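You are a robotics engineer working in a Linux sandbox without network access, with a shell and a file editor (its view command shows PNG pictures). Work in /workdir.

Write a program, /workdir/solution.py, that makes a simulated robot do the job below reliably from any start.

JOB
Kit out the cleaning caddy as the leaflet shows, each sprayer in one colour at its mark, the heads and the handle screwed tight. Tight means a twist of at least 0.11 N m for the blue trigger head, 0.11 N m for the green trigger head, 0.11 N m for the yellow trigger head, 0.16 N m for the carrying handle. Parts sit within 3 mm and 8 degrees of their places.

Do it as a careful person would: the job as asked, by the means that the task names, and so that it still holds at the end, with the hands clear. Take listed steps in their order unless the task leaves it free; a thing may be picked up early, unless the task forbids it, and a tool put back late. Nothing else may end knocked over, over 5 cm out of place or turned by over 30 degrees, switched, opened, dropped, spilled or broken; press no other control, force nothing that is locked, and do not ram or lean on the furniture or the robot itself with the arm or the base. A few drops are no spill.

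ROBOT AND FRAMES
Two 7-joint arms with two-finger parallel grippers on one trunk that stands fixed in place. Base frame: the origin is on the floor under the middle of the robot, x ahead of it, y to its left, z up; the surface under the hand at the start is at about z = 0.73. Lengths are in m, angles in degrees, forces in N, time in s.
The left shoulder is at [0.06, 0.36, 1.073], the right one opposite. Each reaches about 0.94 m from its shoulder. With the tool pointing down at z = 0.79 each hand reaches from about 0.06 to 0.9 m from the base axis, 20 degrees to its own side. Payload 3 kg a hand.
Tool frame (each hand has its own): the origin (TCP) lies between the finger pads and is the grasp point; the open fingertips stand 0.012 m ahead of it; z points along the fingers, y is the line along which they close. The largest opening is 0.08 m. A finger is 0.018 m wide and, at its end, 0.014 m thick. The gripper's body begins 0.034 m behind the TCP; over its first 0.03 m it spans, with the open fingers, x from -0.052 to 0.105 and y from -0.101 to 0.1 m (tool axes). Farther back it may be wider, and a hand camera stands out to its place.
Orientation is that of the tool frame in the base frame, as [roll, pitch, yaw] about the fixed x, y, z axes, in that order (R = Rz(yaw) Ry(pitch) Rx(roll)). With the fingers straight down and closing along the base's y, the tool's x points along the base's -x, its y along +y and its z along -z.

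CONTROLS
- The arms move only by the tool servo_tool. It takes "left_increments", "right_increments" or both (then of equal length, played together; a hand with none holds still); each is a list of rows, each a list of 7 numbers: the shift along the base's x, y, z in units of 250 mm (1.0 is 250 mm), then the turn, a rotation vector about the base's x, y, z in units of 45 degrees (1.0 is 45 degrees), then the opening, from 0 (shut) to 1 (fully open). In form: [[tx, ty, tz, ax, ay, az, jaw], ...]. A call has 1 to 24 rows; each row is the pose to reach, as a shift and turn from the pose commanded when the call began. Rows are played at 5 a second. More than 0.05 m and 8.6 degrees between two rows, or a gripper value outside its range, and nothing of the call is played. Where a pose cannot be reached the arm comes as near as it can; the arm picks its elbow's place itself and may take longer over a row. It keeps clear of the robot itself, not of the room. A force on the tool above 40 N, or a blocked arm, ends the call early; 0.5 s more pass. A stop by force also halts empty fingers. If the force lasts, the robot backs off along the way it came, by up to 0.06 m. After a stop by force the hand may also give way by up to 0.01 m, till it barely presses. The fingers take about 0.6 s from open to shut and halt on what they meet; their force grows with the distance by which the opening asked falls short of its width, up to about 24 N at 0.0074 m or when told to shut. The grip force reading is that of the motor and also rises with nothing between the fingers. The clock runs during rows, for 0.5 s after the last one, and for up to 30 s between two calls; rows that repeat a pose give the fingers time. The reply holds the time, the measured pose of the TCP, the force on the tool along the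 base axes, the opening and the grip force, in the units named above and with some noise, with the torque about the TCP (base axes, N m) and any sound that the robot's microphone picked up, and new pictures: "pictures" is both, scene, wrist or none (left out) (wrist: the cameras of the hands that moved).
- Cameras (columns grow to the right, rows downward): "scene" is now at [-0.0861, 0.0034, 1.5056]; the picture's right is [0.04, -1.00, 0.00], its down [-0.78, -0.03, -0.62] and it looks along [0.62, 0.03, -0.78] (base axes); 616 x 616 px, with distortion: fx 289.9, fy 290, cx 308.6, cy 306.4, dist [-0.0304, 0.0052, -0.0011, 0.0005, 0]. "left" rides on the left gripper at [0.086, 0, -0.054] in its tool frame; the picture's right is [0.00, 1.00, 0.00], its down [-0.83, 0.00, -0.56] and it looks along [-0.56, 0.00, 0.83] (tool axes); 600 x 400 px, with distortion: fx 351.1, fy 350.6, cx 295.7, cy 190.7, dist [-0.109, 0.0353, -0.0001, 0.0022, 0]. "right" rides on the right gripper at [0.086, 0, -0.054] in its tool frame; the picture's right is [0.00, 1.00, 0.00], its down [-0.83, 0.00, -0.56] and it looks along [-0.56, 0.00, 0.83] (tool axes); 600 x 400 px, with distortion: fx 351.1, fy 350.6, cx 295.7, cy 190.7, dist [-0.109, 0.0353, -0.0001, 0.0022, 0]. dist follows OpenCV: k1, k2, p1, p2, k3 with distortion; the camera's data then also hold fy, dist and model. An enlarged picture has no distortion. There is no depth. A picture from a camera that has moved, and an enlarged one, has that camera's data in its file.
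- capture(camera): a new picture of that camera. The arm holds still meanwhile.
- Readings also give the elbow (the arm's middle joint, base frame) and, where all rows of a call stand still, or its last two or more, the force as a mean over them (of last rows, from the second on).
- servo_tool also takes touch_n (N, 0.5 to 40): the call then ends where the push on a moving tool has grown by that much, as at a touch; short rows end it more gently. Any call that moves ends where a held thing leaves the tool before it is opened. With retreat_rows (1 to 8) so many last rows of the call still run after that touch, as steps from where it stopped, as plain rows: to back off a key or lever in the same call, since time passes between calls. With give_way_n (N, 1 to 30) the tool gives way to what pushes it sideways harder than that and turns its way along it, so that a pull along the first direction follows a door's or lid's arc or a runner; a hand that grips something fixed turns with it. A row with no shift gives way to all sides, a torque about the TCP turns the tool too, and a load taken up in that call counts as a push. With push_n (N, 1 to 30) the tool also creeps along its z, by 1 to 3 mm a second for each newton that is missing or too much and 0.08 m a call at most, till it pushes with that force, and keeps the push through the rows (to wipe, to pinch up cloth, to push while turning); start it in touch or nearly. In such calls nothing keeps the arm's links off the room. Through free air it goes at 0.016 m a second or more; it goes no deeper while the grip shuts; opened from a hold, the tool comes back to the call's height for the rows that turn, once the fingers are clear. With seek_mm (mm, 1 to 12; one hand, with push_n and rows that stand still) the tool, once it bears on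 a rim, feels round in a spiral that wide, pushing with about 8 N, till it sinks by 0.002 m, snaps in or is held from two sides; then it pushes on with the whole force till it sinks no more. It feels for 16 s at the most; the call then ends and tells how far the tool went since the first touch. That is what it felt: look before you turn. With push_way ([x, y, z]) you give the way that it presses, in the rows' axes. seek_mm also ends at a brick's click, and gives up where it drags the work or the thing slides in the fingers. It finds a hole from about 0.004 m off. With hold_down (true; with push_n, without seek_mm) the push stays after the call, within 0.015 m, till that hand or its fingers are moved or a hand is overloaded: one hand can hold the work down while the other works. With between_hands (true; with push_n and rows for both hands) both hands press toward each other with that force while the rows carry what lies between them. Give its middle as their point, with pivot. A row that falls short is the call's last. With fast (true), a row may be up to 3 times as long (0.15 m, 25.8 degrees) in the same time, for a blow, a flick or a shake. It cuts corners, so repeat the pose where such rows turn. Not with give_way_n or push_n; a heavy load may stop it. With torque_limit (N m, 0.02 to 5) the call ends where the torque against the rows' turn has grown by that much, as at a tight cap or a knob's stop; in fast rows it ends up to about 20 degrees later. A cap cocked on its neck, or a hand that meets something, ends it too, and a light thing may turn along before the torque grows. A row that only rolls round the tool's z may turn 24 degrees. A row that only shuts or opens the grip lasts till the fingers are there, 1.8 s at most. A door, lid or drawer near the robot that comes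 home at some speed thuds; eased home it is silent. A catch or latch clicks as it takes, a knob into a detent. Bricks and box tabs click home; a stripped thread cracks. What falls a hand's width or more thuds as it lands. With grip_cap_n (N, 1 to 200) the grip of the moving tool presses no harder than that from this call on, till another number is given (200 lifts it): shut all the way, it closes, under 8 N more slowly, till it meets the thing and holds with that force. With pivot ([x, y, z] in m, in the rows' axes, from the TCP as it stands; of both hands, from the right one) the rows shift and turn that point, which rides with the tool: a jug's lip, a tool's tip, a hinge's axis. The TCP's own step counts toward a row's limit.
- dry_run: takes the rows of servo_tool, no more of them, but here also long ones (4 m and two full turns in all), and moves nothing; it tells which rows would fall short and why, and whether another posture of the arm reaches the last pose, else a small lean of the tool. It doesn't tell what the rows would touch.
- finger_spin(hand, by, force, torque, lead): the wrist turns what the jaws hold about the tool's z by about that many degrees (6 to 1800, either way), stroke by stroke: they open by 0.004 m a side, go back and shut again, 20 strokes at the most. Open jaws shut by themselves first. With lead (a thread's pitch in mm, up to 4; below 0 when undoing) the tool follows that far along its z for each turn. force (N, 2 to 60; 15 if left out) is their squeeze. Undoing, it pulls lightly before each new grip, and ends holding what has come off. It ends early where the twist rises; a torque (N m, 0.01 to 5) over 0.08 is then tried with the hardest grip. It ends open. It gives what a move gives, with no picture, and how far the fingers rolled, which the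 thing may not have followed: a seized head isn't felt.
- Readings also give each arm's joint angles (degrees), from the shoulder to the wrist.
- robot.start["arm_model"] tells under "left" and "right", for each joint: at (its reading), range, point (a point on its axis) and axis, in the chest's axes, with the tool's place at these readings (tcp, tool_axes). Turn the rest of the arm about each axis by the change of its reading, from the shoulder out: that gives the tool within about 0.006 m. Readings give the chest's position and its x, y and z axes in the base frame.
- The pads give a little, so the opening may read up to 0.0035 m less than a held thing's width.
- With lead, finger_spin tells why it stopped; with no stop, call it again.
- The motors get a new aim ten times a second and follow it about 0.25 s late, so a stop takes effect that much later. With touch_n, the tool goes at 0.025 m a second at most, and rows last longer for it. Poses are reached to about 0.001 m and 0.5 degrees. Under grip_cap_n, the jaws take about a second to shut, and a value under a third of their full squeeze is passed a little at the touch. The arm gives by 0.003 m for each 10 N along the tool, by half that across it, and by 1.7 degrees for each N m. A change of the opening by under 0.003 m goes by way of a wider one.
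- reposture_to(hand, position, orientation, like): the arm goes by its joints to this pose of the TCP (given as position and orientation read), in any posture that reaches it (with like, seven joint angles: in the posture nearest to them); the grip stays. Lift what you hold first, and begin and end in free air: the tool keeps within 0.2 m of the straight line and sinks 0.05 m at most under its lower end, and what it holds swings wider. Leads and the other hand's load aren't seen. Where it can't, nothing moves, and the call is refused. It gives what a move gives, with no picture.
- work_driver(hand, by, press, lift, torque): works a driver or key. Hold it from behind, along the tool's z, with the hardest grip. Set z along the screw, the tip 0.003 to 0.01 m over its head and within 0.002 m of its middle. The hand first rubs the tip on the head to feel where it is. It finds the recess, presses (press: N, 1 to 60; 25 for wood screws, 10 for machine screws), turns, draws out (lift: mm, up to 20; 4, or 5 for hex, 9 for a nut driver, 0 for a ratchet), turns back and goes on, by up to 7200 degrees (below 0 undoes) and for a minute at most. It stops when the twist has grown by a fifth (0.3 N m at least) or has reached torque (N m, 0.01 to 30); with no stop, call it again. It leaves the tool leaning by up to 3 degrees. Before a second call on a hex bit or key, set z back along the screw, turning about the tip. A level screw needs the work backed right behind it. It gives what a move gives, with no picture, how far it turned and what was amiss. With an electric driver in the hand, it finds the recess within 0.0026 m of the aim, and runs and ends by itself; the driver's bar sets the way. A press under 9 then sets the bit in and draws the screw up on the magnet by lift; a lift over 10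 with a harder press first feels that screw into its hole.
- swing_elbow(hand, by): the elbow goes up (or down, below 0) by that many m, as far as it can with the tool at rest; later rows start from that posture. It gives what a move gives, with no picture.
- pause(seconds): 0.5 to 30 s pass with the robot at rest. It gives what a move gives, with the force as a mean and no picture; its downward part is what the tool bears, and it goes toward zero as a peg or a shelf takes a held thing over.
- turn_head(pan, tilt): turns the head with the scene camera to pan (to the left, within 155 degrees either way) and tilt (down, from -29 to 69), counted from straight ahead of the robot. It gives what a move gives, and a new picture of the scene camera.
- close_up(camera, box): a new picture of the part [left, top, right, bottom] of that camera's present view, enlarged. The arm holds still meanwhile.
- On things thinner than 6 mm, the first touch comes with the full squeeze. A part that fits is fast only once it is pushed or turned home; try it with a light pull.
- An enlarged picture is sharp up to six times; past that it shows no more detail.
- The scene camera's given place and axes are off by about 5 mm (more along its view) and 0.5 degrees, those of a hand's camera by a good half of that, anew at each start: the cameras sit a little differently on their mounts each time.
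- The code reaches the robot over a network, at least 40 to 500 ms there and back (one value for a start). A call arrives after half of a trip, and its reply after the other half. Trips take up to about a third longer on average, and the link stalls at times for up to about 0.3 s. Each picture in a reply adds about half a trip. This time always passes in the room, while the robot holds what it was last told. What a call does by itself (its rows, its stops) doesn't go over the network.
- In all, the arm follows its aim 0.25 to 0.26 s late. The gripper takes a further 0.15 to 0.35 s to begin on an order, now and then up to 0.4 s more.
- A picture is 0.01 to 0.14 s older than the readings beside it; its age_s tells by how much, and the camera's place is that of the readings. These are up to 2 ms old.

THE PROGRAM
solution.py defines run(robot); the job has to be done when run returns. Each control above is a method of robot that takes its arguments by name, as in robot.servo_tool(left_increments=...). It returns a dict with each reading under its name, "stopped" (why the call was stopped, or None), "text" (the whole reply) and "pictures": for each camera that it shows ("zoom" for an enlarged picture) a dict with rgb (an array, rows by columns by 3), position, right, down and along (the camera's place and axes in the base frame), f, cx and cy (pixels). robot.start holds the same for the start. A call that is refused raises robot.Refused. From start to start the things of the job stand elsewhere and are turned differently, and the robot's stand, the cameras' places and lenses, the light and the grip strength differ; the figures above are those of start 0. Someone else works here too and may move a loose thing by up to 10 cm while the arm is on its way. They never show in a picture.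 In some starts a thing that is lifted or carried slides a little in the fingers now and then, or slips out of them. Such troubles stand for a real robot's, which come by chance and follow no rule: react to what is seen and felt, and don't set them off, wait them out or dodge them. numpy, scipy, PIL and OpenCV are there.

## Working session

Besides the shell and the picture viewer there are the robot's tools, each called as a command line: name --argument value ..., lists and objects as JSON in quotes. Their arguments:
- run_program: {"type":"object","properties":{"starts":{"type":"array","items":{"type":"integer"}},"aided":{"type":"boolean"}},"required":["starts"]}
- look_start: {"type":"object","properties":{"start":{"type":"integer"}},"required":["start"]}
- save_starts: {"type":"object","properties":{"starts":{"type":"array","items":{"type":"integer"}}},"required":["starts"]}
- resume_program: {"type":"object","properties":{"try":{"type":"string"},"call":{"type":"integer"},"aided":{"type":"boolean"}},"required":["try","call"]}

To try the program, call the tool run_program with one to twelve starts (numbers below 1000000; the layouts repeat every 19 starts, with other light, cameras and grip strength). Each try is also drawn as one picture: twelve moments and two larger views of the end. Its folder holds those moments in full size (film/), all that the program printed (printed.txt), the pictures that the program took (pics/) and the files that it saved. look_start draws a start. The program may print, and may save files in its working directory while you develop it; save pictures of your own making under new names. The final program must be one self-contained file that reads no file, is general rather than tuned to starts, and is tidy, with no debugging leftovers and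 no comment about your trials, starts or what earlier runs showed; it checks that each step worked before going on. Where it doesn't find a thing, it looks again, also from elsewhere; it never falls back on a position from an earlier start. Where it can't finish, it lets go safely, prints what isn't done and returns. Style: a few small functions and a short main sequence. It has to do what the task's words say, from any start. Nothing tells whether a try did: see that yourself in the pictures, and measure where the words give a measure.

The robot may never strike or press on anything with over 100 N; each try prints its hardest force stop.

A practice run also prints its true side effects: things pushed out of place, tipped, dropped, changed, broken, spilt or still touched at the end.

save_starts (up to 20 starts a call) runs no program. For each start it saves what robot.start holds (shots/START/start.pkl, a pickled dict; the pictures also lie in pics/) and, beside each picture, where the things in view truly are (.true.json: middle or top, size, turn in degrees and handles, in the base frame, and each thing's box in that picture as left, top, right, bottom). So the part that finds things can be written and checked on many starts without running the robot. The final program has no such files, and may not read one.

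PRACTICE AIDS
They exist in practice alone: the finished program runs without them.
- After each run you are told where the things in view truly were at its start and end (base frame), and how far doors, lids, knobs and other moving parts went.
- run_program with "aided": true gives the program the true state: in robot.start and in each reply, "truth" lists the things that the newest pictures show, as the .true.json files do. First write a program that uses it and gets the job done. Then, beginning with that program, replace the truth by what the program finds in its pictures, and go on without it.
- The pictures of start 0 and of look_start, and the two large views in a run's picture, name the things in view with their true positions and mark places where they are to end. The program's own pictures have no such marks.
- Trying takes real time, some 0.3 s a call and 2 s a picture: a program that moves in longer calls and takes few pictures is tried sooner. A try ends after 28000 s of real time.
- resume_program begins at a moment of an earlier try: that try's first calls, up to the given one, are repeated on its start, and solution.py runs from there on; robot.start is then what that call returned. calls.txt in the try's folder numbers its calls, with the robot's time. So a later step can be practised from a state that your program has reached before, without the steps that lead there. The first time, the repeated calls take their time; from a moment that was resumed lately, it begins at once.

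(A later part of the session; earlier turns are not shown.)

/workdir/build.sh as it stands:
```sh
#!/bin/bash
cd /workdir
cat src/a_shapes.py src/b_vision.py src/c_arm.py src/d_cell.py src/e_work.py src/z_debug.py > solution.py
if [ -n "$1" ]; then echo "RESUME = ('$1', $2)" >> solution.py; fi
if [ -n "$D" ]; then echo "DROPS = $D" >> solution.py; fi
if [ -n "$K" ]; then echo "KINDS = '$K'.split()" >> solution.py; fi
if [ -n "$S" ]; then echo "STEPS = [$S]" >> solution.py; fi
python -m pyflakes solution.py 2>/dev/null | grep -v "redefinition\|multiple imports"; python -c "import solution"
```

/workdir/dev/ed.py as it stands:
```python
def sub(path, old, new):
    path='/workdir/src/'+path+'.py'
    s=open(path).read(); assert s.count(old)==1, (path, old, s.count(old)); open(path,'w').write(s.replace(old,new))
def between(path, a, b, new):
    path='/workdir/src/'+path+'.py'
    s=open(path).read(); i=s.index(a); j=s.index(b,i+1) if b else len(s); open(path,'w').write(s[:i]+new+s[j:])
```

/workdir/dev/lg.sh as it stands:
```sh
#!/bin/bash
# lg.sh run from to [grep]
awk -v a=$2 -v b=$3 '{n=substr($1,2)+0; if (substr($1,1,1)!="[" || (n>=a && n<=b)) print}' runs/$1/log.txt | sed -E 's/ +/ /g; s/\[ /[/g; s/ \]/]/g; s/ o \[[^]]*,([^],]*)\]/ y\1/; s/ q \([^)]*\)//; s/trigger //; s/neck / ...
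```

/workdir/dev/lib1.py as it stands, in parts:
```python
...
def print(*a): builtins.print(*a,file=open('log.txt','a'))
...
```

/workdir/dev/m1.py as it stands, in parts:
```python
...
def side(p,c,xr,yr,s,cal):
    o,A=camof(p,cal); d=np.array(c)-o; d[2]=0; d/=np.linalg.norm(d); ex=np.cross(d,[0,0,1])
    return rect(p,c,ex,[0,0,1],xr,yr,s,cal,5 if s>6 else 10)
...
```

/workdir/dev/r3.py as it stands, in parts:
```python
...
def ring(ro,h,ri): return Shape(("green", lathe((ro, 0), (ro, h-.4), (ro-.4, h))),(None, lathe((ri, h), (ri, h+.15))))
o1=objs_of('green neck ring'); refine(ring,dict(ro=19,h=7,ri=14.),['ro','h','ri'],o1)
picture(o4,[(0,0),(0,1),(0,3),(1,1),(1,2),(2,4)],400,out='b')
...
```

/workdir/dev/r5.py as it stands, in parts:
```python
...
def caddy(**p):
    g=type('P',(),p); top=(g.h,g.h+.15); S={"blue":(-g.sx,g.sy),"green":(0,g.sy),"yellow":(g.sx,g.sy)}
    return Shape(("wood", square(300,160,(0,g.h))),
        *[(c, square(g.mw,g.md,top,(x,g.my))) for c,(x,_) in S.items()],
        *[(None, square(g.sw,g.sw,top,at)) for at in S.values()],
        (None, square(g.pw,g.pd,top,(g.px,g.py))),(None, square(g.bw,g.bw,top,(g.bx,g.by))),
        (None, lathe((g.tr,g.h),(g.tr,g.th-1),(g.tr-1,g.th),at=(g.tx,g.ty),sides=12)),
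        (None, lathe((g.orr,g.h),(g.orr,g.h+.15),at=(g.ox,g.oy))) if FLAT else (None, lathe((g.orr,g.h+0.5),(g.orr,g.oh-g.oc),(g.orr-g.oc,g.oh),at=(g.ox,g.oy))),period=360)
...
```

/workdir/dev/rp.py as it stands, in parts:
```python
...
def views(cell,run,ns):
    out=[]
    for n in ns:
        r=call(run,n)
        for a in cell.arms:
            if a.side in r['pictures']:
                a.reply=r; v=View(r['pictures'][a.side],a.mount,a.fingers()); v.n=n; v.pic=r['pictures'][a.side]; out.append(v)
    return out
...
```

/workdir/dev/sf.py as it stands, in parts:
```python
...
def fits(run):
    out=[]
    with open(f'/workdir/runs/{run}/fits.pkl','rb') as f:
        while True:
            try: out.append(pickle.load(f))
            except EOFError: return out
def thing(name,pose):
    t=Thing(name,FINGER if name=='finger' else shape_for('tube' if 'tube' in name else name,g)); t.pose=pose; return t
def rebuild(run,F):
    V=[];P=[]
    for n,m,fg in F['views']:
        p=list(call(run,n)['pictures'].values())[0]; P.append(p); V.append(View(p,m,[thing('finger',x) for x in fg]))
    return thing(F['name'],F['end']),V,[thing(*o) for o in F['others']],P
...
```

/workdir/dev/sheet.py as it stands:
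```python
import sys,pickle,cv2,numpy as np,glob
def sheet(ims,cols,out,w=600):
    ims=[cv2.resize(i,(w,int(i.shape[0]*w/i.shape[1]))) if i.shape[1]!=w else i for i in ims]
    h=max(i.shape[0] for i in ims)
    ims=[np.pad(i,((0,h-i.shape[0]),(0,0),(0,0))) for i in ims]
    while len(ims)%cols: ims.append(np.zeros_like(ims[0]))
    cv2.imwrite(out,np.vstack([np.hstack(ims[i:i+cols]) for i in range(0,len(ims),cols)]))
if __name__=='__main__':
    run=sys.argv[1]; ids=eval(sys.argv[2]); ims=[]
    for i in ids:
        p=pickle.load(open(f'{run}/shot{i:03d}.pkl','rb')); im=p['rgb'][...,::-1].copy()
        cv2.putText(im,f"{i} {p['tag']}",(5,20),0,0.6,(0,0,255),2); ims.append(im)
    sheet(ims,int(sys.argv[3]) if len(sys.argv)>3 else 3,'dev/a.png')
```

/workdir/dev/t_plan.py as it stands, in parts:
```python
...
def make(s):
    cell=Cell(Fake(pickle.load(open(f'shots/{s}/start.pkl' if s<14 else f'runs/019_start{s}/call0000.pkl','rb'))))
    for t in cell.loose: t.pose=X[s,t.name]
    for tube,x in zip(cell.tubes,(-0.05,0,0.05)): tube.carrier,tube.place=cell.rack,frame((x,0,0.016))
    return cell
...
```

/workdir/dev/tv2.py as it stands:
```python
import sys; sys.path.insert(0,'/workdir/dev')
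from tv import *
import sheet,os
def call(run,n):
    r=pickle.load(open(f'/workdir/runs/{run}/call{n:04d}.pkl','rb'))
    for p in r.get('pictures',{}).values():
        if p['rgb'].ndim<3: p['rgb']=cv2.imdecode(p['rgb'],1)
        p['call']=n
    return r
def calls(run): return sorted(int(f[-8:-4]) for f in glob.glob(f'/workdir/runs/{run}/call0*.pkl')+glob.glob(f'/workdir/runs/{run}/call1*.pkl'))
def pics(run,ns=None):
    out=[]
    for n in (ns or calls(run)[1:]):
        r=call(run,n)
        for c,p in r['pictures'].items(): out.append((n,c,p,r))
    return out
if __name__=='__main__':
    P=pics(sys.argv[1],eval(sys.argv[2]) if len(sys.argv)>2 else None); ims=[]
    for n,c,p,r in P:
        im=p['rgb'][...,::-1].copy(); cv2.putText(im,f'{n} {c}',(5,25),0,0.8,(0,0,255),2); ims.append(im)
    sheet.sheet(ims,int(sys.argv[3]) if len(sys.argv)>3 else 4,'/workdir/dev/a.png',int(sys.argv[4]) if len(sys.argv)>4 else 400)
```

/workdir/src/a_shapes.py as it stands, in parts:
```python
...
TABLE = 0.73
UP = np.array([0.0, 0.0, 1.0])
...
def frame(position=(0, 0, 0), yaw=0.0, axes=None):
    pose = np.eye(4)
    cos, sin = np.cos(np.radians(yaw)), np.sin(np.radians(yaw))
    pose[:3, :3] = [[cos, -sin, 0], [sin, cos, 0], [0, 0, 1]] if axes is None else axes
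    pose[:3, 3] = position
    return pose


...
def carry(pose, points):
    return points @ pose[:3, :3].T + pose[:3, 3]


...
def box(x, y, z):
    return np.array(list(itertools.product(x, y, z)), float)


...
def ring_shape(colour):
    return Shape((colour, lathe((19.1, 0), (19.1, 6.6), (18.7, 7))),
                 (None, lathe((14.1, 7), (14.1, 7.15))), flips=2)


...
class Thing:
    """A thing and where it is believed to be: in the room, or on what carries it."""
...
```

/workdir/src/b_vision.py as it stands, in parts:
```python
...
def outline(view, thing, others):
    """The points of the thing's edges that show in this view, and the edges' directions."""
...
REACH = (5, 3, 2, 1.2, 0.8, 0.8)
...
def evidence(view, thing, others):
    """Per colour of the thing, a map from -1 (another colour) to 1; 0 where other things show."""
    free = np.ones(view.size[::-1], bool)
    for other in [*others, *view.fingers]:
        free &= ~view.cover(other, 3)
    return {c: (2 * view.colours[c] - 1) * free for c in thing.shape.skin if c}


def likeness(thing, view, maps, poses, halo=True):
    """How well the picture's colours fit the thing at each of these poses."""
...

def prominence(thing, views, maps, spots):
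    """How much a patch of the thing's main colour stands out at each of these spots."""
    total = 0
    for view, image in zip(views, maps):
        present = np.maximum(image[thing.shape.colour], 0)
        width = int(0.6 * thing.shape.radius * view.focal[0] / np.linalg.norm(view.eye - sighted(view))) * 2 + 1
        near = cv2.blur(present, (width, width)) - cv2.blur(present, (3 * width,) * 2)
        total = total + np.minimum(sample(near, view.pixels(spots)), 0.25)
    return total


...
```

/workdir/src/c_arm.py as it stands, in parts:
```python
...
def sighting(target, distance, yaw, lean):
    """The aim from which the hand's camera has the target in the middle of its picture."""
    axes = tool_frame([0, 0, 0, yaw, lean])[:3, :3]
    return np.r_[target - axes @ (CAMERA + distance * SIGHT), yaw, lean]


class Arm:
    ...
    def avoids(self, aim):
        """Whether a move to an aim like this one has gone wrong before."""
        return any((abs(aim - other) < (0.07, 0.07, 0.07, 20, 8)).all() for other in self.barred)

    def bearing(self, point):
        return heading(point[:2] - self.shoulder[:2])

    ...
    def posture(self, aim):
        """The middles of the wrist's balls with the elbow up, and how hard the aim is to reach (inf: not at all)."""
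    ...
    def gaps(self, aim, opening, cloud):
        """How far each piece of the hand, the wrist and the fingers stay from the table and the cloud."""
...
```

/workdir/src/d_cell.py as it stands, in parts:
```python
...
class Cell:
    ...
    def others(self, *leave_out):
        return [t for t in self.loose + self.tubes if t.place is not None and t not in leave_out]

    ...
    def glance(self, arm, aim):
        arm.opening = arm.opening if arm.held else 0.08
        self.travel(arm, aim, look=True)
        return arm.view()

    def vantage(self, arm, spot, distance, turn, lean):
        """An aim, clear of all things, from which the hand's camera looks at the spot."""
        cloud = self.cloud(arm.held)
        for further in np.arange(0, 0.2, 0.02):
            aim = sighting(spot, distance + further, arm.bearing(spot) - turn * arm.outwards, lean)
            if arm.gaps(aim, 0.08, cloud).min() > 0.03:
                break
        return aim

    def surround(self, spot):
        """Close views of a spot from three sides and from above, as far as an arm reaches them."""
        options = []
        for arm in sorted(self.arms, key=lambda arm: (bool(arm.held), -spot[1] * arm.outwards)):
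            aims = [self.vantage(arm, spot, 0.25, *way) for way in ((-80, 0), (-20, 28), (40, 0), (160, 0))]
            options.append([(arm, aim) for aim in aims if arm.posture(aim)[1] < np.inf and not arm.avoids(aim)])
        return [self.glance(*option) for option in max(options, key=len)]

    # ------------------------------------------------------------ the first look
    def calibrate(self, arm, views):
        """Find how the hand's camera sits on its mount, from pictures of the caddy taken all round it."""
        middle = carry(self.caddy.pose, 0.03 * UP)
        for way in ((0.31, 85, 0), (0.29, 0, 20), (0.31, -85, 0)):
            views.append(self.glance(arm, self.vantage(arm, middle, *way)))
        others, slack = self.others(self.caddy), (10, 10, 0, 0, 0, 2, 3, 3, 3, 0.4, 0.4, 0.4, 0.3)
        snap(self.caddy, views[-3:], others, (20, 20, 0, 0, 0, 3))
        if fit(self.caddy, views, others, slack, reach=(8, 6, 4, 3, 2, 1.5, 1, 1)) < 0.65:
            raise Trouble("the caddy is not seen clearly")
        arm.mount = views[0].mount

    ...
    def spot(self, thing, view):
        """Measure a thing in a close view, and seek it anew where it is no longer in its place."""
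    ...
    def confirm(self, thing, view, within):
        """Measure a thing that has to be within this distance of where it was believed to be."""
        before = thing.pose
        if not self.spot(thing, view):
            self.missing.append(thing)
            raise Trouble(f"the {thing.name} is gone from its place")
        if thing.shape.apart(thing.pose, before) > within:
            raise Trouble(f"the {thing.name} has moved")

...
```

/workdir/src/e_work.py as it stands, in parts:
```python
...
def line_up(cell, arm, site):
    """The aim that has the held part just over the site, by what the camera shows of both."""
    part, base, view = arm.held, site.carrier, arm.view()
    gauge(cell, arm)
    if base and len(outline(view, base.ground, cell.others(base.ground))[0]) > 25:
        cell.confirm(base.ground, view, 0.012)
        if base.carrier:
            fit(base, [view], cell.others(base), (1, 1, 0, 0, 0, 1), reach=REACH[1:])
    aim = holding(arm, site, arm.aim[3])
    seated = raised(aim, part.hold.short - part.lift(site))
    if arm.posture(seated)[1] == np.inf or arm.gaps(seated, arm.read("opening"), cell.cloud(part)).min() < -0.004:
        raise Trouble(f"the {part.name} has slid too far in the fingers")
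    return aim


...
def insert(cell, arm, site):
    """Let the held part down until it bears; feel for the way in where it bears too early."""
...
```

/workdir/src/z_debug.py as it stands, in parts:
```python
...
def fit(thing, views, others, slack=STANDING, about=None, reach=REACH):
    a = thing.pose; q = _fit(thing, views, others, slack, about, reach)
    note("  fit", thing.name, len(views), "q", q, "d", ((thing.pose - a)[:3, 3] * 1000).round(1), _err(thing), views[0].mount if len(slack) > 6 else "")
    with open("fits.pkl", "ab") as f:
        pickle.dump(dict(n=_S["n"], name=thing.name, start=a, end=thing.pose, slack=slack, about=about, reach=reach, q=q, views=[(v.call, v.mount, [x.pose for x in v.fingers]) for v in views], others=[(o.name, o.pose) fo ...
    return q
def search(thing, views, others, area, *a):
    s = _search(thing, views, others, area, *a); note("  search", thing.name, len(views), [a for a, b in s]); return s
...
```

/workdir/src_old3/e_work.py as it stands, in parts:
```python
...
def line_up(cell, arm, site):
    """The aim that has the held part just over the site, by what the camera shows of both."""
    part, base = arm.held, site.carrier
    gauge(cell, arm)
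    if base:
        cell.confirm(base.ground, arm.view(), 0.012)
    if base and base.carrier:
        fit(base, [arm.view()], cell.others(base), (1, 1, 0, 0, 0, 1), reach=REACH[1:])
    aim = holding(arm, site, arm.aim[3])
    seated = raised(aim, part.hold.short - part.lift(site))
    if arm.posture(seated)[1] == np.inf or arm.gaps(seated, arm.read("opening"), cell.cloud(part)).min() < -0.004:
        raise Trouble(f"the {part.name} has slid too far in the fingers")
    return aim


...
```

```bash
cd /workdir; W=190 dev/lg.sh 027_start321 161 167 "plan|^.[0-9]+ [0-9]+. [LR] "; echo;  W=190 dev/lg.sh 027_start323 89 94 "plan|^.[0-9]+ [0-9]+. [LR] "; echo; grep -E "^\[2[1-4] [0-9]+\] [LR] " runs/027_start322/log.txt | cut -c1-330; grep -h "plan dip" runs/027_start321/log.txt | tail -2;  grep -h "plan dip" runs/027_start323/log.txt | sed -n 5p;  python dev/sf.py 027_start323 "[(91,'tube'),(92,'tube')]" 2 600 >/dev/null 2>&1 || python dev/tv2.py 027_start323 "[91,92]" 2 600
```

```text
[161 613] L 17 p [0.4717,0.0296,0.9658] y-21.5 F [-0.2,-0.3,-0.6] w 80.2 
[161 613] plan yellow tube right 14.22 0.01 [0.41 0.07 0.78 32.42 24.] [0.52 -0.46 0.77 23.16 18.32] 111.41 111.41 None
[162 626] L 19 p [0.4796,0.5212,1.1] y120.1 F [0.3,0.4,0.7] w 80.2 
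[163 631] R 20 p [0.4283,0.0747,0.8178] y-147.3 F [1.2,-0.1,0.3] w 38.5 
[164 634] R 12 t6 p [0.4144,0.0662,0.7765] y-147.3 F [-0.5,-0.5,-0.6] w 38.5 
[165 636] R 2 p [0.4145,0.0646,0.7766] y-148.7 F [0.8,-1.3,0.0] Tz -0.52 w 8.1 
[166 642] R 24 p [0.529,-0.452,0.885] y-156.9 F [0.9,-0.4,-0.7] w 4.5 
[167 644] R 3 p [0.5297,-0.4515,0.8194] y-156.9 F [0.0,-0.3,0.1] w 4.5 

[89 306] R 17 p [0.7112,0.0145,0.9828] y12.0 F [-0.4,1.0,-0.2] w 80.2 
[89 306] plan green tube right 14.01 0.01 [0.57 0.06 0.78 165.47 24.] [0.76 -0.46 0.77 156.43 18.19] 112.13 112.13 None
[90 316] R 10 p [0.5507,0.0605,0.8172] y-14.3 F [-0.2,-0.5,-0.8] w 38.8 
[91 320] R 12 t6 p [0.5683,0.0545,0.7749] y-14.3 F [0.0,0.8,0.0] w 38.8 
[92 321] R 2 p [0.5684,0.0552,0.776] y-14.6 F [0.5,2.1,2.7] Tz -0.07 w 4.4 
[93 327] R 24 p [0.7465,-0.457,0.9377] y-23.5 F [0.6,-0.7,-0.7] w 4.4 
[94 328] R 4 p [0.7457,-0.4559,0.8214] y-23.6 F [0.5,-0.1,0.9] w 4.4 

[21 78] L 9  p [0.4808,0.5197,1.0995] o [-179.9,0.2,119.7] F [0.1,-0.3,1.0] Tz 0.00 w 80.0 q (38 -31 -52 132 -25 69 -60)  
[22 85] R 24  p [0.1876,0.1931,1.1875] o [-180.0,-0.3,178.5] F [0.6,-1.0,-0.1] Tz -0.01 w 79.9 q (19 1 57 100 -1 78 79)  
[23 87] R 9  p [0.1425,0.3,1.1231] o [-179.7,0.1,169.3] F [0.3,-0.7,-0.8] Tz 0.03 w 79.9 q (42 28 52 82 -22 79 106)  
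[24 93] R 24  p [0.452,-0.4492,1.1896] o [179.7,-0.1,-126.0] F [0.6,-0.3,0.6] Tz -0.02 w 79.9 q (14 -30 -21 129 -10 80 -56)  
[161 613] plan dip tube of the yellow bottle right 14.22 0.01 [ 0.41  0.07  0.78 32.42 24.  ] [ 0.52 -0.46  0.77 23.16 18.32] 111.41 111.41 None
[175 672] plan dip tube of the yellow bottle right 9.95 0.02 [ 0.56 -0.44  0.75 23.88 34.  ] [  0.38   0.03   0.85 193.73 -50.32] 84.32 0.00 yellow bottle
[89 306] plan dip tube of the green bottle right 14.01 0.01 [  0.57   0.06   0.78 165.47  24.  ] [  0.76  -0.46   0.77 156.43  18.19] 112.13 112.13 None
```

View /workdir/dev/a.png

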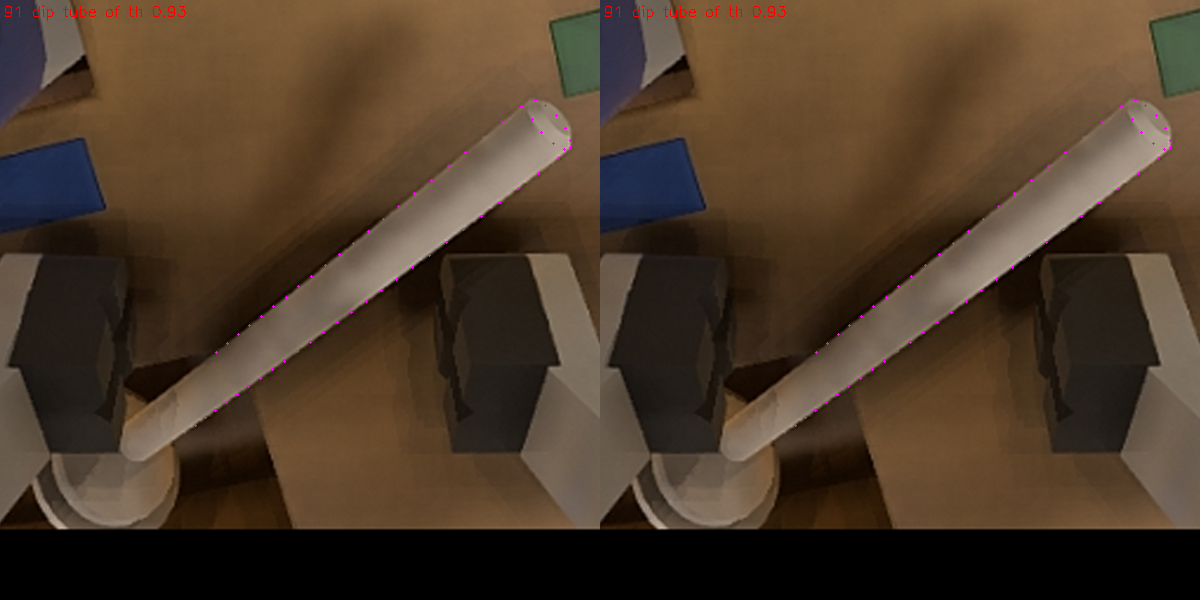

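```bash
cd /workdir; W=150 dev/lg.sh 027_start322 0 30 "^.[0-9]+ [0-9]+. [LR] |fit caddy [36]" | tail -32; sed -n 1,40p dev/t_plan.py | cut -c1-220
```

```text
[1 3] R 8 p [0.4802,-0.5216,1.1001] y-119.7 F [1.2,0.1,-0.5] w 79.9 
[2 5] L 8 p [0.3927,0.2598,1.1189] y179.9 F [0.2,0.3,-0.6] w 80.0 
[3 8] L 7 p [0.5945,0.2603,1.0912] y180.0 F [-0.6,-0.1,-0.3] w 80.0 
[4 11] L 10 p [0.4086,0.4888,1.0742] y120.0 F [0.7,0.1,-0.3] w 80.0 
[5 12] L 3 p [0.4806,0.5198,1.1008] y120.1 F [-0.2,0.4,0.5] w 80.0 
[6 15] R 10 p [0.3924,-0.2579,1.1201] y179.6 F [-0.6,-0.4,0.1] w 79.9 
[7 17] R 7 p [0.5951,-0.2604,1.0906] y179.9 F [-0.3,0.2,-0.8] w 79.9 
[8 20] R 10 p [0.4081,-0.4879,1.0739] y-119.8 F [-0.2,-0.1,0.9] w 79.9 
[9 22] R 3 p [0.4788,-0.5191,1.1001] y-119.9 F [-0.6,0.3,0.4] w 79.9 
[12 28] R 11 p [0.4828,-0.1647,0.963] y-59.4 F [0.4,-0.1,-0.1] w 79.9 
[13 32] R 13 p [0.4323,-0.0929,0.9616] y-144.7 F [0.0,0.4,0.3] w 79.9 
[14 35] R 13 p [0.3818,-0.0226,0.9635] y130.6 F [0.0,0.2,-0.3] w 79.9 
[14 35] fit caddy 6 q 0.91 d [-0.2 -0.3 0.] ERR [-0. -0.1 0.] yaw -0.1 tilt 0.0/0 [-0.84 -2.07 -1.44 -0.25 0.13 0.2 -0.08]
[15 40] R 15 p [0.48,-0.5199,1.1013] y-120.0 F [0.3,0.5,0.0] w 79.9 
[16 44] L 16 p [0.5004,-0.0241,0.9623] y45.3 F [0.1,0.0,-1.0] w 80.0 
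[17 47] L 13 p [0.4336,-0.0801,0.9623] y130.3 F [-0.1,0.2,0.2] w 80.0 
[18 51] L 13 p [0.3673,-0.1374,0.963] y-144.5 F [0.0,-0.5,0.4] w 80.0 
[18 51] fit caddy 6 q 0.96 d [1.5 1.8 0.] ERR [-0.3 -0.3 0.] yaw -0.2 tilt 0.0/0 [1.88 1.48 -0.74 0.1 0.21 -0.08 -0.08]
[19 73] L 12 p [0.3933,0.2606,1.1184] y-179.9 F [0.4,0.1,-0.9] w 80.0 
[20 76] L 7 p [0.5943,0.2615,1.0924] y179.8 F [0.0,-0.4,-0.1] w 80.0 
[21 78] L 9 p [0.4808,0.5197,1.0995] y119.7 F [0.1,-0.3,1.0] w 80.0 
[22 85] R 24 p [0.1876,0.1931,1.1875] y178.5 F [0.6,-1.0,-0.1] w 79.9 
[23 87] R 9 p [0.1425,0.3,1.1231] y169.3 F [0.3,-0.7,-0.8] w 79.9 
[24 93] R 24 p [0.452,-0.4492,1.1896] y-126.0 F [0.6,-0.3,0.6] w 79.9 
[25 95] R 6 p [0.4813,-0.5212,1.1003] y-119.9 F [-0.3,0.1,0.8] w 79.9 
[26 98] L 10 p [0.3926,0.2602,1.1194] y-179.8 F [0.2,1.0,-0.6] w 80.0 
[27 100] L 7 p [0.5939,0.2599,1.0916] y-179.9 F [0.8,-0.7,0.3] w 80.0 
[28 103] L 10 p [0.3204,0.2714,0.903] y179.8 F [0.1,0.6,-0.7] w 80.0 
[29 109] L 24 p [0.3708,0.2713,1.0102] y35.2 F [-0.4,-0.1,0.5] w 80.0 
[30 111] L 9 p [0.3837,0.2724,0.9451] y-0.5 F [0.0,-0.5,0.1] w 80.0 
import sys; sys.path.insert(0,'dev')
from tv2 import *
exec(src("a_shapes","b_vision","c_arm","d_cell","e_work")); g=globals()
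def note(*a): pass
X={}
for f in glob.glob('dev/extra?.pkl'): X.update(pickle.load(open(f,'rb')))
for s in range(14,19):
    st=pickle.load(open(sorted(glob.glob(f'runs/019_start{s}/state*.pkl'))[0],'rb'))
    for n,d in st['things'].items(): X[s,n]=d['place']
class Fake:
    def __init__(s,st): s.start=st
def make(s):
    cell=Cell(Fake(pickle.load(open(f'shots/{s}/start.pkl' if s<14 else f'runs/019_start{s}/call0000.pkl','rb'))))
    for t in cell.loose: t.pose=X[s,t.name]
    for tube,x in zip(cell.tubes,(-0.05,0,0.05)): tube.carrier,tube.place=cell.rack,frame((x,0,0.016))
    return cell
def short(t): return (t.name[:1]+t.name.split()[-1][:1] if " " in t.name else t.name[:3]) if 'tube' not in t.name else 't'
def tag(p,pl):
    a,b=round(pl.pick[4]),round(pl.place[4])
    return short(p)+f':{pl.arm.side[0]}{pl.cost:.0f}'+(f'/{a}' if a or b else '')+(f'>{b}' if a!=b else '')
def push(cell,pl):
    p=pl.part; out.append('PUSH-'+tag(p,pl)+f'[{np.linalg.norm(pl.site.middle-p.middle)*100:.0f}]'); p.place=pl.site.place; c=carry(p.pose,p.shape.corners)
    p.place=frame((0,0,max(cell.floor(q) for q in c[::7])+0.001-c[:,2].min()))@p.place
def fetch(cell,pl):
    p=pl.part
    out.append(('' if pl.site.ground is cell.caddy else 'VIA-')+tag(p,pl)); p.carrier,p.place=pl.site.carrier,pl.site.place; cell.last=pl
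    if not p.carrier and 1<tilt_of(p.place)<35: p.place=frame((*p.place[:2,3],TABLE),yaw_of(p.place))
def screw(cell,p):
    if abs(cell.last.place[4])>1: q=plan_move(cell,p,p,[p],[0]); out.append('('+(tag(p,q) if q else 'NONE')+')')
    p.place=p.seat.place
def release(*a): pass
def recover(*a): pass
LIE={'bottle':[(90,0)],'tube':[(84,0)],'head':[(102,90),(102,-90),(75,0)],'handle':[(94.4,90)],'funnel':[(112,0)],'brush':[(90,0)],'pumice':[(90,0)],'ring':[(0,0)]}
def tip(cell,p,rng):
    tilt,spin=[v for k,v in LIE.items() if k in p.name][-1 if 'tube' not in p.name else 1][0] if 0 else (lambda v:v[rng.integers(len(v))])(LIE['tube'] if 'tube' in p.name else next(v for k,v in LIE.items() if k in p.name
    cloud=cell.cloud(p)
    while True:
        f=rng.uniform(); xy=p.pose[:2,3]*f+p.entry.pose[:2,3]*(1-f)+rng.normal(0,0.05,2)
        pose=frame(yaw=rng.uniform(0,360))@nudge(np.r_[0,0,0,0,tilt,0])@frame(yaw=spin); c=carry(pose,p.shape.corners)
        fl=cell.floor(np.r_[xy,0]); pose=frame(np.r_[xy,fl+0.001]-[*c[:,:2].mean(0),c[:,2].min()])@pose
```

```bash
cd /workdir; W=150 dev/lg.sh 027_start322 18 30 "identified|search|fit (green|blue|yellow) (ring|bottle)" | tail -22 | cut -c1-130; python dev/tv2.py 027_start322 "[2,4,10,19]" 2 600
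```

```text
[18 51] fit green bottle 14 q 0.69 d [0.5 -0.5 0.] ERR [-0.5 -0. 0.1] yaw 0.3
[18 51] fit green bottle 14 q 0.70 d [0.3 0.3 0.] ERR [-0.5 -0. 0.1] yaw 0.1
[18 51] fit green bottle 14 q 0.70 d [-1.8 2.3 0.] ERR [-0.5 -0. 0.1] yaw 0.0
[18 51] search yellow bottle 14 (4.32 3.68 3.68 3.13 2.94)
[18 51] fit yellow bottle 14 q 0.74 d [-0.1 -0.1 0.] ERR [-0.3 -0.4 0.1] yaw 0.9
[18 51] search funnel 14 (2.76 2.74 2.59 2.59 2.43)
[18 51] search brush 14 (1.92 1.88 1.82 1.66 1.47)
[18 51] search blue ring 14 (3.93 3.90 0.00 0.00 0.00)
[18 51] fit blue ring 14 q 0.76 d [0.1 -0.1 0.] ERR [0.4 0. -0.4] yaw 0.0
[18 51] search green ring 14 (0.00 0.00 0.00 0.00 0.00)
[18 51] search yellow ring 14 (6.48 0.00 0.00 0.00 0.00)
[18 51] fit yellow ring 14 q 0.79 d [-0.1 0.1 0.] ERR [-0. 0.3 -0.4] yaw 0.0
[18 51] search pumice 14 (1.59 1.52 1.31 1.24 1.23)
[30 111] fit green ring 2 q 0.56 d [-0.2 -0.5 -1.1] ERR [39.1 -98.7 72.4] yaw 0.0 tilt 1.9/0 
[30 111] fit green ring 2 q 0.56 d [-0.2 -0.5 -1.1] ERR [39.1 -98.7 72.4] yaw 0.0 tilt 1.9/0 
[30 111] fit green ring 2 q 0.92 d [-0.8 0.5 1.] ERR [0.4 0. 0.3] yaw 0.0 tilt 2.2/0 
[30 111] fit green ring 2 q 0.53 d [-0.8 -0.4 0.8] ERR [12. 1.1 16.5] yaw 0.0 tilt 75.6/0 
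[30 111] fit green ring 2 q 0.90 d [-0.4 0. 0.] ERR [0.1 0. -0.4] yaw 0.0
[30 111] identified green ring 0.93 [303.13 265. 730.] 0.00 None
[30 111] fit green bottle q0.76 d [0.1 -0.5 0.] ERR [-0.4 -0.5 0.1] yaw -1.0
[30 111] fit green bottle q0.76 d [0.4 -0.2 0.] ERR [-0.4 -0.5 0.1] yaw -1.0
[30 111] fit green bottle q0.76 d [0.4 -0.1 0.] ERR [-0.4 -0.5 0.1] yaw -0.9
```

View /workdir/dev/a.png

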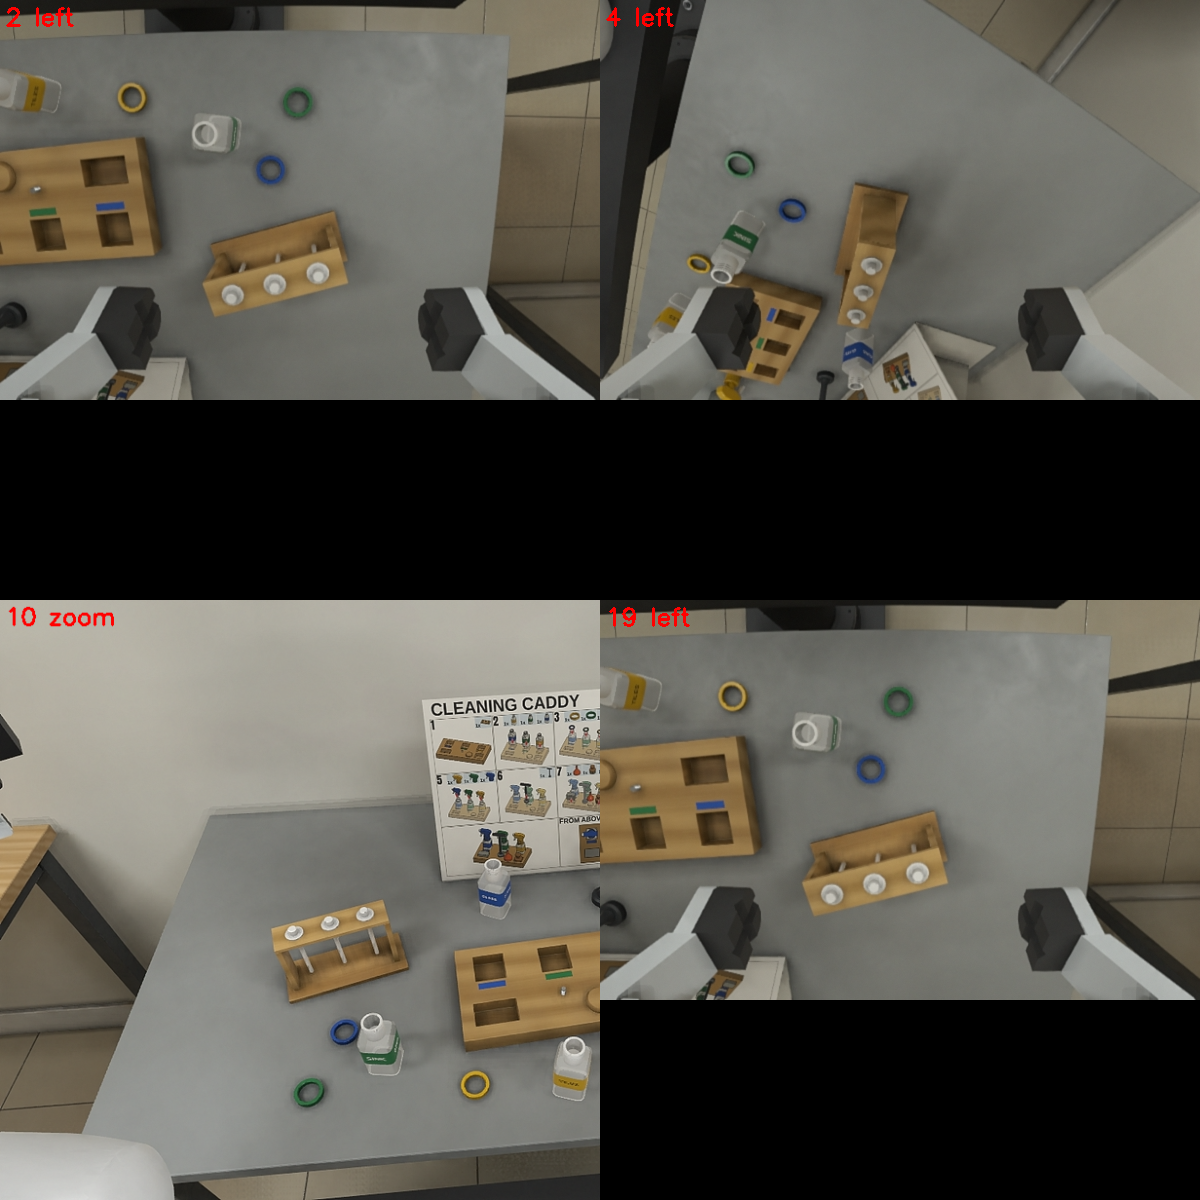

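```bash
cd /workdir; cat dev/sf.py | cut -c1-260 | head -30; cat > dev/t_s.py <<'E'
import sys; sys.path.insert(0,'/workdir/dev')
from sf import *
run='027_start322'
F=[F for F in fits(run) if F['n']==18 and F['name']=='blue neck ring'][0]
t,V,O,P=rebuild(run,F); g=Thing('g',ring_shape('green')); t.pose=F['end']; O=O+[t]
maps=[evidence(v,g,O) for v in V]
spots=box(np.arange(0.16,1.1,0.004),np.arange(-.72,.72,0.004),TABLE+np.array([0.001,0.0035,0.007])).reshape(-1,3,3)
pr=prominence(g,V,maps,spots).sum(1); o=np.argsort(-pr)
print(spots[o[[0,50,100,200,399,800]],0,:2],pr[o[[0,50,100,200,399,800]]])
k=np.linalg.norm(spots[:,0,:2]-(0.303,0.265),axis=1).argmin(); print(pr[k],np.where(o==k))
for v,m in zip(V,maps): print(v.call,[round(prominence(g,[v],[m],spots[[i]]).sum(),2) for i in (k,o[0])],round(likeness(g,v,m,frame((0.303,0.265,TABLE))[None])[0],2))
E
python dev/t_s.py
```

```text
# show fits: sf.py run "[(n,name),...]" cols width  [refit]
import sys; sys.path.insert(0,'/workdir/dev')
from tv2 import *
exec(src('a_shapes','b_vision','c_arm')); g=globals()
def fits(run):
    out=[]
    with open(f'/workdir/runs/{run}/fits.pkl','rb') as f:
        while True:
            try: out.append(pickle.load(f))
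            except EOFError: return out
def thing(name,pose):
    t=Thing(name,FINGER if name=='finger' else shape_for('tube' if 'tube' in name else name,g)); t.pose=pose; return t
def rebuild(run,F):
    V=[];P=[]
    for n,m,fg in F['views']:
        p=list(call(run,n)['pictures'].values())[0]; P.append(p); V.append(View(p,m,[thing('finger',x) for x in fg]))
    return thing(F['name'],F['end']),V,[thing(*o) for o in F['others']],P
def crop(p,v,ts,others,w,pad=12):
    px=v.pixels(carry(ts[0].pose,ts[0].shape.corners)); lo=np.clip(px.min(0)-pad,0,v.size); hi=np.clip(px.max(0)+pad,0,v.size); c=(lo+hi)/2; h=max((hi-lo).max(),20); s=w/h; o=c-h/2
    im=cv2.warpAffine(p['rgb'][...,::-1],np.array([[s,0,-o[0]*s],[0,s,-o[1]*s]]),(w,w),flags=cv2.INTER_CUBIC)
    for t in ts:
        pts,_=outline(v,t,[x for x in others+ts if x is not t])
        for u in v.pixels(pts): cv2.circle(im,tuple(((u-o)*s).round().astype(int)),1,(255,0,255),-1)
    return im
if __name__=='__main__':
    run=sys.argv[1]; FF=fits(run); ims=[]; w=int(sys.argv[4]) if len(sys.argv)>4 else 400
    for n,name in eval(sys.argv[2]):
        F=min([f for f in FF[::-1] if name in f['name']],key=lambda f:abs(f['n']-n)); n=F['n']
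        t,V,O,P=rebuild(run,F); im=crop(P[-1],V[-1],[t],O,w); cv2.putText(im,f"{n} {F['name'][:14]} {F['q']:.2f}",(3,16),0,0.5,(0,0,255),1); ims.append(im)
    sheet.sheet(ims,int(sys.argv[3]),'/workdir/dev/a.png',w)
[[ 0.31  0.26]
 [ 0.3   0.28]
 [ 0.28  0.26]
 [ 0.78  0.38]
 [ 0.78 -0.08]
 [ 0.79  0.  ]] [2.55 1.42 0.73 0.   0.   0.  ]
-0.65942097 (array([84581]),)Traceback (most recent call last):
  File "/workdir/dev/t_s.py", line 11, in <module>
    for v,m in zip(V,maps): print(v.call,[round(prominence(g,[v],[m],spots[[i]]).sum(),2) for i in (k,o[0])],round(likeness(g,v,m,frame((0.303,0.265,TABLE))[None])[0],2))
                                  ^^^^^^
AttributeError: 'View' object has no attribute 'call'
```

```bash
cd /workdir; cat > dev/t_s.py <<'E'
import sys; sys.path.insert(0,'/workdir/dev')
from sf import *
import collections,inspect
base=src('b_vision'); R=collections.defaultdict(list)
for run in sys.argv[2:]:
    Fs=[F for F in fits(run) if len(F['views'])==14 and F['name'] not in('leaflet','caddy')]
    best={}
    for F in Fs:
        if F['name'] not in best or F['q']>best[F['name']]['q']: best[F['name']]=F
    _,V,_,_=rebuild(run,Fs[0])
    if run=='027_start322': best['green neck ring']={**best['blue neck ring'],'end':frame((0.303,0.265,TABLE))}
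    for fac in eval(sys.argv[1]):
        exec(base[base.index('def prominence'):base.index('def search(')].replace('0.6 * thing',f'{fac} * thing'))
        for n,F in best.items():
            t=thing(n,F['end']); s=search(t,V,[thing(*o) for o in F['others']],((0.16,1.1),(-0.72,0.72)))
            k=[i for i,(sc,p) in enumerate(s) if np.linalg.norm((p-t.pose)[:2,3])<0.012 and sc>max(0.3,0.6*s[0][0])]
            R[n.split()[-1],fac].append(s[k[0]][0] if k else -1)
for k in sorted(R): print(k,np.round(np.sort(R[k])[:3],1),np.round(np.mean(R[k]),2))
E
export OMP_NUM_THREADS=1; (timeout 570 python dev/t_s.py "(0.6,0.85)" 027_start32{0,1,2,3} 026_start31{0,1} > /tmp/a.txt 2>&1 & timeout 570 python dev/t_s.py "(0.6,0.85)" 025_start30{0,1,2,3,4,5} > /tmp/b.txt 2>&1; wait); paste /tmp/a.txt /tmp/b.txt
```

```text
('bottle', 0.6) [0.3 0.7 1.1] 2.3	('bottle', 0.6) [0.5 0.7 0.9] 2.11
('bottle', 0.85) [0.3 0.7 1.1] 2.3	('bottle', 0.85) [0.5 0.7 0.9] 2.11
('brush', 0.6) [1.9 2.  3.1] 3.7	('brush', 0.6) [1.7 2.  3.4] 3.67
('brush', 0.85) [1.9 2.  3.1] 3.7	('brush', 0.85) [1.7 2.  3.4] 3.67
('funnel', 0.6) [1.6 2.2 2.7] 3.09	('funnel', 0.6) [1.7 2.2 2.7] 3.06
('funnel', 0.85) [1.6 2.2 2.7] 3.09	('funnel', 0.85) [1.7 2.2 2.7] 3.06
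('handle', 0.6) [3.3 3.7 4. ] 3.96	('handle', 0.6) [3.2 3.6 3.8] 3.79
('handle', 0.85) [3.3 3.7 4. ] 3.96	('handle', 0.85) [3.2 3.6 3.8] 3.79
('head', 0.6) [1.5 2.  2. ] 2.92	('head', 0.6) [1.9 1.9 2.1] 3.16
('head', 0.85) [1.5 2.  2. ] 2.92	('head', 0.85) [1.9 1.9 2.1] 3.16
('pumice', 0.6) [1.6 1.8 1.9] 1.97	('pumice', 0.6) [1.5 1.5 1.9] 2.32
('pumice', 0.85) [1.6 1.8 1.9] 1.97	('pumice', 0.85) [1.5 1.5 1.9] 2.32
('rack', 0.6) [-1.   2.2  2.8] 2.22	('rack', 0.6) [2.2 2.5 2.6] 2.81
('rack', 0.85) [-1.   2.2  2.8] 2.22	('rack', 0.85) [2.2 2.5 2.6] 2.81
('ring', 0.6) [-1.   2.2  2.3] 3.67	('ring', 0.6) [1.7 2.2 2.5] 4.17
('ring', 0.85) [-1.   2.2  2.3] 3.67	('ring', 0.85) [1.7 2.2 2.5] 4.17
```

```bash
cd /workdir; sed -i "s/f'{fac} \* thing'))/f'{fac} * thing'),search.__globals__)/" dev/t_s.py; export OMP_NUM_THREADS=1; (timeout 570 python dev/t_s.py "(0.85,1.0)" 027_start32{0,1,2,3} 026_start31{0,1} > /tmp/a.txt 2>&1 & timeout 570 python dev/t_s.py "(0.85,1.0)" 025_start30{0,1,2,3,4,5} > /tmp/b.txt 2>&1; wait); paste /tmp/a.txt /tmp/b.txt
```

```text
('bottle', 0.85) [0.3 0.7 1.1] 2.3	('bottle', 0.85) [0.5 0.7 0.9] 2.11
('bottle', 1.0) [0.3 0.7 1.1] 2.3	('bottle', 1.0) [0.5 0.7 0.9] 2.11
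('brush', 0.85) [1.9 2.  3.1] 3.7	('brush', 0.85) [1.7 2.  3.4] 3.67
('brush', 1.0) [1.9 2.  3.1] 3.7	('brush', 1.0) [1.7 2.  3.4] 3.67
('funnel', 0.85) [1.6 2.2 2.7] 3.09	('funnel', 0.85) [1.7 2.2 2.7] 3.06
('funnel', 1.0) [1.6 2.2 2.7] 3.09	('funnel', 1.0) [1.7 2.2 2.7] 3.06
('handle', 0.85) [3.3 3.7 4. ] 3.96	('handle', 0.85) [3.2 3.6 3.8] 3.79
('handle', 1.0) [3.3 3.7 4. ] 3.96	('handle', 1.0) [3.2 3.6 3.8] 3.79
('head', 0.85) [1.5 2.  2. ] 2.92	('head', 0.85) [1.9 1.9 2.1] 3.16
('head', 1.0) [1.5 2.  2. ] 2.92	('head', 1.0) [1.9 1.9 2.1] 3.16
('pumice', 0.85) [1.6 1.8 1.9] 1.97	('pumice', 0.85) [1.5 1.5 1.9] 2.32
('pumice', 1.0) [1.6 1.8 1.9] 1.97	('pumice', 1.0) [1.5 1.5 1.9] 2.32
('rack', 0.85) [-1.   2.2  2.8] 2.22	('rack', 0.85) [2.2 2.5 2.6] 2.81
('rack', 1.0) [-1.   2.2  2.8] 2.22	('rack', 1.0) [2.2 2.5 2.6] 2.81
('ring', 0.85) [2.  2.2 2.3] 3.83	('ring', 0.85) [1.7 2.2 2.5] 4.17
('ring', 1.0) [2.  2.2 2.3] 3.83	('ring', 1.0) [1.7 2.2 2.5] 4.17
```

```bash
cd /workdir; cat > dev/e1.py <<'E'
import sys; sys.path.insert(0,'dev')
from ed import *
W='e_work'; C='d_cell'
sub('b_vision',"int(0.6 * thing.shape.radius","int(0.85 * thing.shape.radius")
sub(W,'''    if base and len(outline(view, base.ground, cell.others(base.ground))[0]) > 25:
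        cell.confirm(base.ground, view, 0.012)
        if base.carrier:
            fit(base, [view], cell.others(base), (1, 1, 0, 0, 0, 1), reach=REACH[1:])
''','''    if base:
        cell.confirm(base.ground, view, 0.012)
    if base and base.carrier:
        fit(base, [view], cell.others(base), (1, 1, 0, 0, 0, 1), reach=REACH[1:])
''')
sub(C,'''        """Measure a thing that has to be within this distance of where it was believed to be."""
        before = thing.pose
''','''        """Measure a thing, if it is in view, that has to be within this distance of where it was believed to be."""
        before = thing.pose
        if len(outline(view, thing, self.others(thing))[0]) < 20:
            return
''')
sub(C,'''        """An aim, clear of all things, from which the hand's camera looks at the spot."""
        cloud = self.cloud(arm.held)
        for further in np.arange(0, 0.2, 0.02):
            aim = sighting(spot, distance + further, arm.bearing(spot) - turn * arm.outwards, lean)
            if arm.gaps(aim, 0.08, cloud).min() > 0.03:
                break
        return aim
''','''        """The nearest aim, in reach and clear of all things, from which the camera looks at the spot: none or one."""
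        cloud, yaw = self.cloud(arm.held), arm.bearing(spot) - turn * arm.outwards
        aims = [sighting(spot, distance + further, yaw, lean) for further in np.arange(0, 0.2, 0.02)]
        return [aim for aim in aims if arm.posture(aim)[1] < np.inf and not arm.avoids(aim)
                and arm.gaps(aim, 0.08, cloud).min() > 0.03][:1]
''')
sub(C,'''        options = []
        for arm in sorted(self.arms, key=lambda arm: (bool(arm.held), -spot[1] * arm.outwards)):
            aims = [self.vantage(arm, spot, 0.25, *way) for way in ((-80, 0), (-20, 28), (40, 0), (160, 0))]
            options.append([(arm, aim) for aim in aims if arm.posture(aim)[1] < np.inf and not arm.avoids(aim)])
''','''        ways = (-80, 0), (-20, 28), (40, 0), (160, 0)
        options = [[(arm, aim) for way in ways for aim in self.vantage(arm, spot, 0.25, *way)]
                   for arm in sorted(self.arms, key=lambda arm: (bool(arm.held), -spot[1] * arm.outwards))]
''')
sub(C,'''        for way in ((0.31, 85, 0), (0.29, 0, 20), (0.31, -85, 0)):
            views.append(self.glance(arm, self.vantage(arm, middle, *way)))
''','''        for way in ((0.31, 85, 0), (0.29, 0, 20), (0.31, -85, 0)):
            views += [self.glance(arm, aim) for aim in self.vantage(arm, middle, *way)]
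''')
E
python dev/e1.py && ./build.sh; cat > dev/t_v.py <<'E'
import sys; sys.path.insert(0,'dev')
from t_plan import *
for s in range(19):
    c=make(s); m=carry(c.caddy.pose,0.03*UP)
    print(s,m[:2].round(2),[[len(c.vantage(a,m,*w)) for w in ((0.31, 85, 0), (0.29, 0, 20), (0.31, -85, 0))] for a in c.arms],end='; ')
c=make(3); c.glance=lambda a,aim:a.side[0]
print()
for x in np.arange(0.2,1.0,0.1): print(f'{x:.1f}',*[''.join(c.surround(np.array([x,y,TABLE+.02]))).ljust(4) for y in np.arange(-0.6,0.61,0.1)])
E
python dev/t_v.py
```

```text
0 [ 0.59 -0.01] [[1, 1, 1], [1, 1, 1]]; 1 [0.44 0.04] [[1, 1, 1], [1, 1, 1]]; 2 [ 0.52 -0.04] [[1, 1, 1], [1, 1, 1]]; 3 [ 0.45 -0.  ] [[1, 1, 1], [1, 1, 1]]; 4 [0.5  0.05] [[1, 1, 1], [1, 1, 1]]; 5 [ 0.5  -0.01] [[1, 1, 1], [1, 1, 1]]; 6 [ 0.48 -0.1 ] [[1, 1, 1], [1, 1, 1]]; 7 [ 0.39 -0.  ] [[1, 1, 1], [1, 1, 1]]; 8 [0.44 0.09] [[1, 1, 1], [1, 1, 1]]; 9 [0.56 0.  ] [[1, 1, 1], [1, 1, 1]]; 10 [ 0.59 -0.07] [[1, 1, 1], [1, 1, 1]]; 11 [ 0.47 -0.08] [[1, 1, 1], [1, 1, 1]]; 12 [ 0.65 -0.01] [[1, 1, 1], [1, 1, 1]]; 13 [ 0.45 -0.05] [[1, 1, 1], [1, 1, 1]]; 14 [ 0.53 -0.07] [[1, 1, 1], [1, 1, 1]]; 15 [ 0.47 -0.02] [[1, 1, 1], [1, 1, 1]]; 16 [ 0.59 -0.08] [[1, 1, 1], [1, 1, 1]]; 17 [ 0.45 -0.06] [[1, 1, 1], [1, 1, 1]]; 18 [ 0.44 -0.09] [[1, 1, 1], [1, 1, 1]]; 
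0.2 rr   rr   r    r    rr   llll rrrr rrrr ll   l    l    ll   ll  
0.3 rrr  rr   rr   rr   rrr  llll rrrr rrrr lll  ll   ll   ll   lll 
0.4 rrrr rrrr rrr  rrr  rrrr rrrr rrrr llll llll lll  lll  llll llll
0.5 rrrr rrrr rrrr rrrr rrrr rrrr rrrr llll llll llll llll llll llll
0.6 rrrr rrrr rrrr rrrr rrrr rrrr rrrr llll llll llll llll llll llll
0.7 rrr  rrrr rrrr rrrr rrrr rr   rr   ll   llll llll llll llll lll 
0.8 rr   rr   rrr  rrr  rr   rr   r    ll   ll   ll   ll   ll   ll  
0.9 r    r    r    r    r    r         l    l    l    l    l    l   
```

```bash
cd /workdir; cat > dev/e1.py <<'E'
import sys; sys.path.insert(0,'dev')
from ed import *
C='d_cell'
sub(C,'''        """Close views of a spot from three sides and from above, as far as an arm reaches them."""
        ways = (-80, 0), (-20, 28), (40, 0), (160, 0)
        options = [[(arm, aim) for way in ways for aim in self.vantage(arm, spot, 0.25, *way)]
''','''        """Close views of a spot from four sides, as far as an arm reaches them."""
        ways = (-80, 0), (-20, 28), (40, 0), (160, 0), (-130, 10), (100, 10), (-45, -15), (0, -15), (30, 45)
        options = [[(arm, aim) for way in ways for aim in self.vantage(arm, spot, 0.25, *way)][:4]
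''')
sub(C,"        return [self.glance(*option) for option in max(options, key=len)]\n","        chosen = max(options, key=lambda option: min(len(option), 3))\n        return [self.glance(*option) for option in sorted(chosen, key=lambda option: option[1][3] * option[0].outwards)]\n")
E
python dev/e1.py && ./build.sh; python dev/t_v.py | tail -8
```

```text
0.2 rrrr rrr  rr   lll  rrr  rrrr rrrr llll lll  rrr  ll   lll  llll
0.3 rrrr rrrr rrrr rrrr rrrr rrrr rrrr llll llll llll llll llll llll
0.4 rrrr rrrr rrrr rrrr rrrr rrrr rrrr llll llll llll llll llll llll
0.5 rrrr rrrr rrrr rrrr rrrr rrrr rrrr llll llll llll llll llll llll
0.6 rrrr rrrr rrrr rrrr rrrr rrrr rrrr llll llll llll llll llll llll
0.7 rrrr rrrr rrrr rrrr rrrr rrrr rrrr llll llll llll llll llll llll
0.8 rrrr rrrr rrrr rrrr rrrr rrrr rrr  llll llll llll llll llll llll
0.9 rrr  rrr  rrr  rrr  rrr  rrr  rr   lll  lll  lll  lll  lll  lll 
```

```bash
cd /workdir; D=4 ./build.sh; tail -2 solution.py
```

```text
KINDS = ["bottle", "ring", "tube", "head", "handle", "brush", "pumice", "funnel"]
DROPS = 4
```

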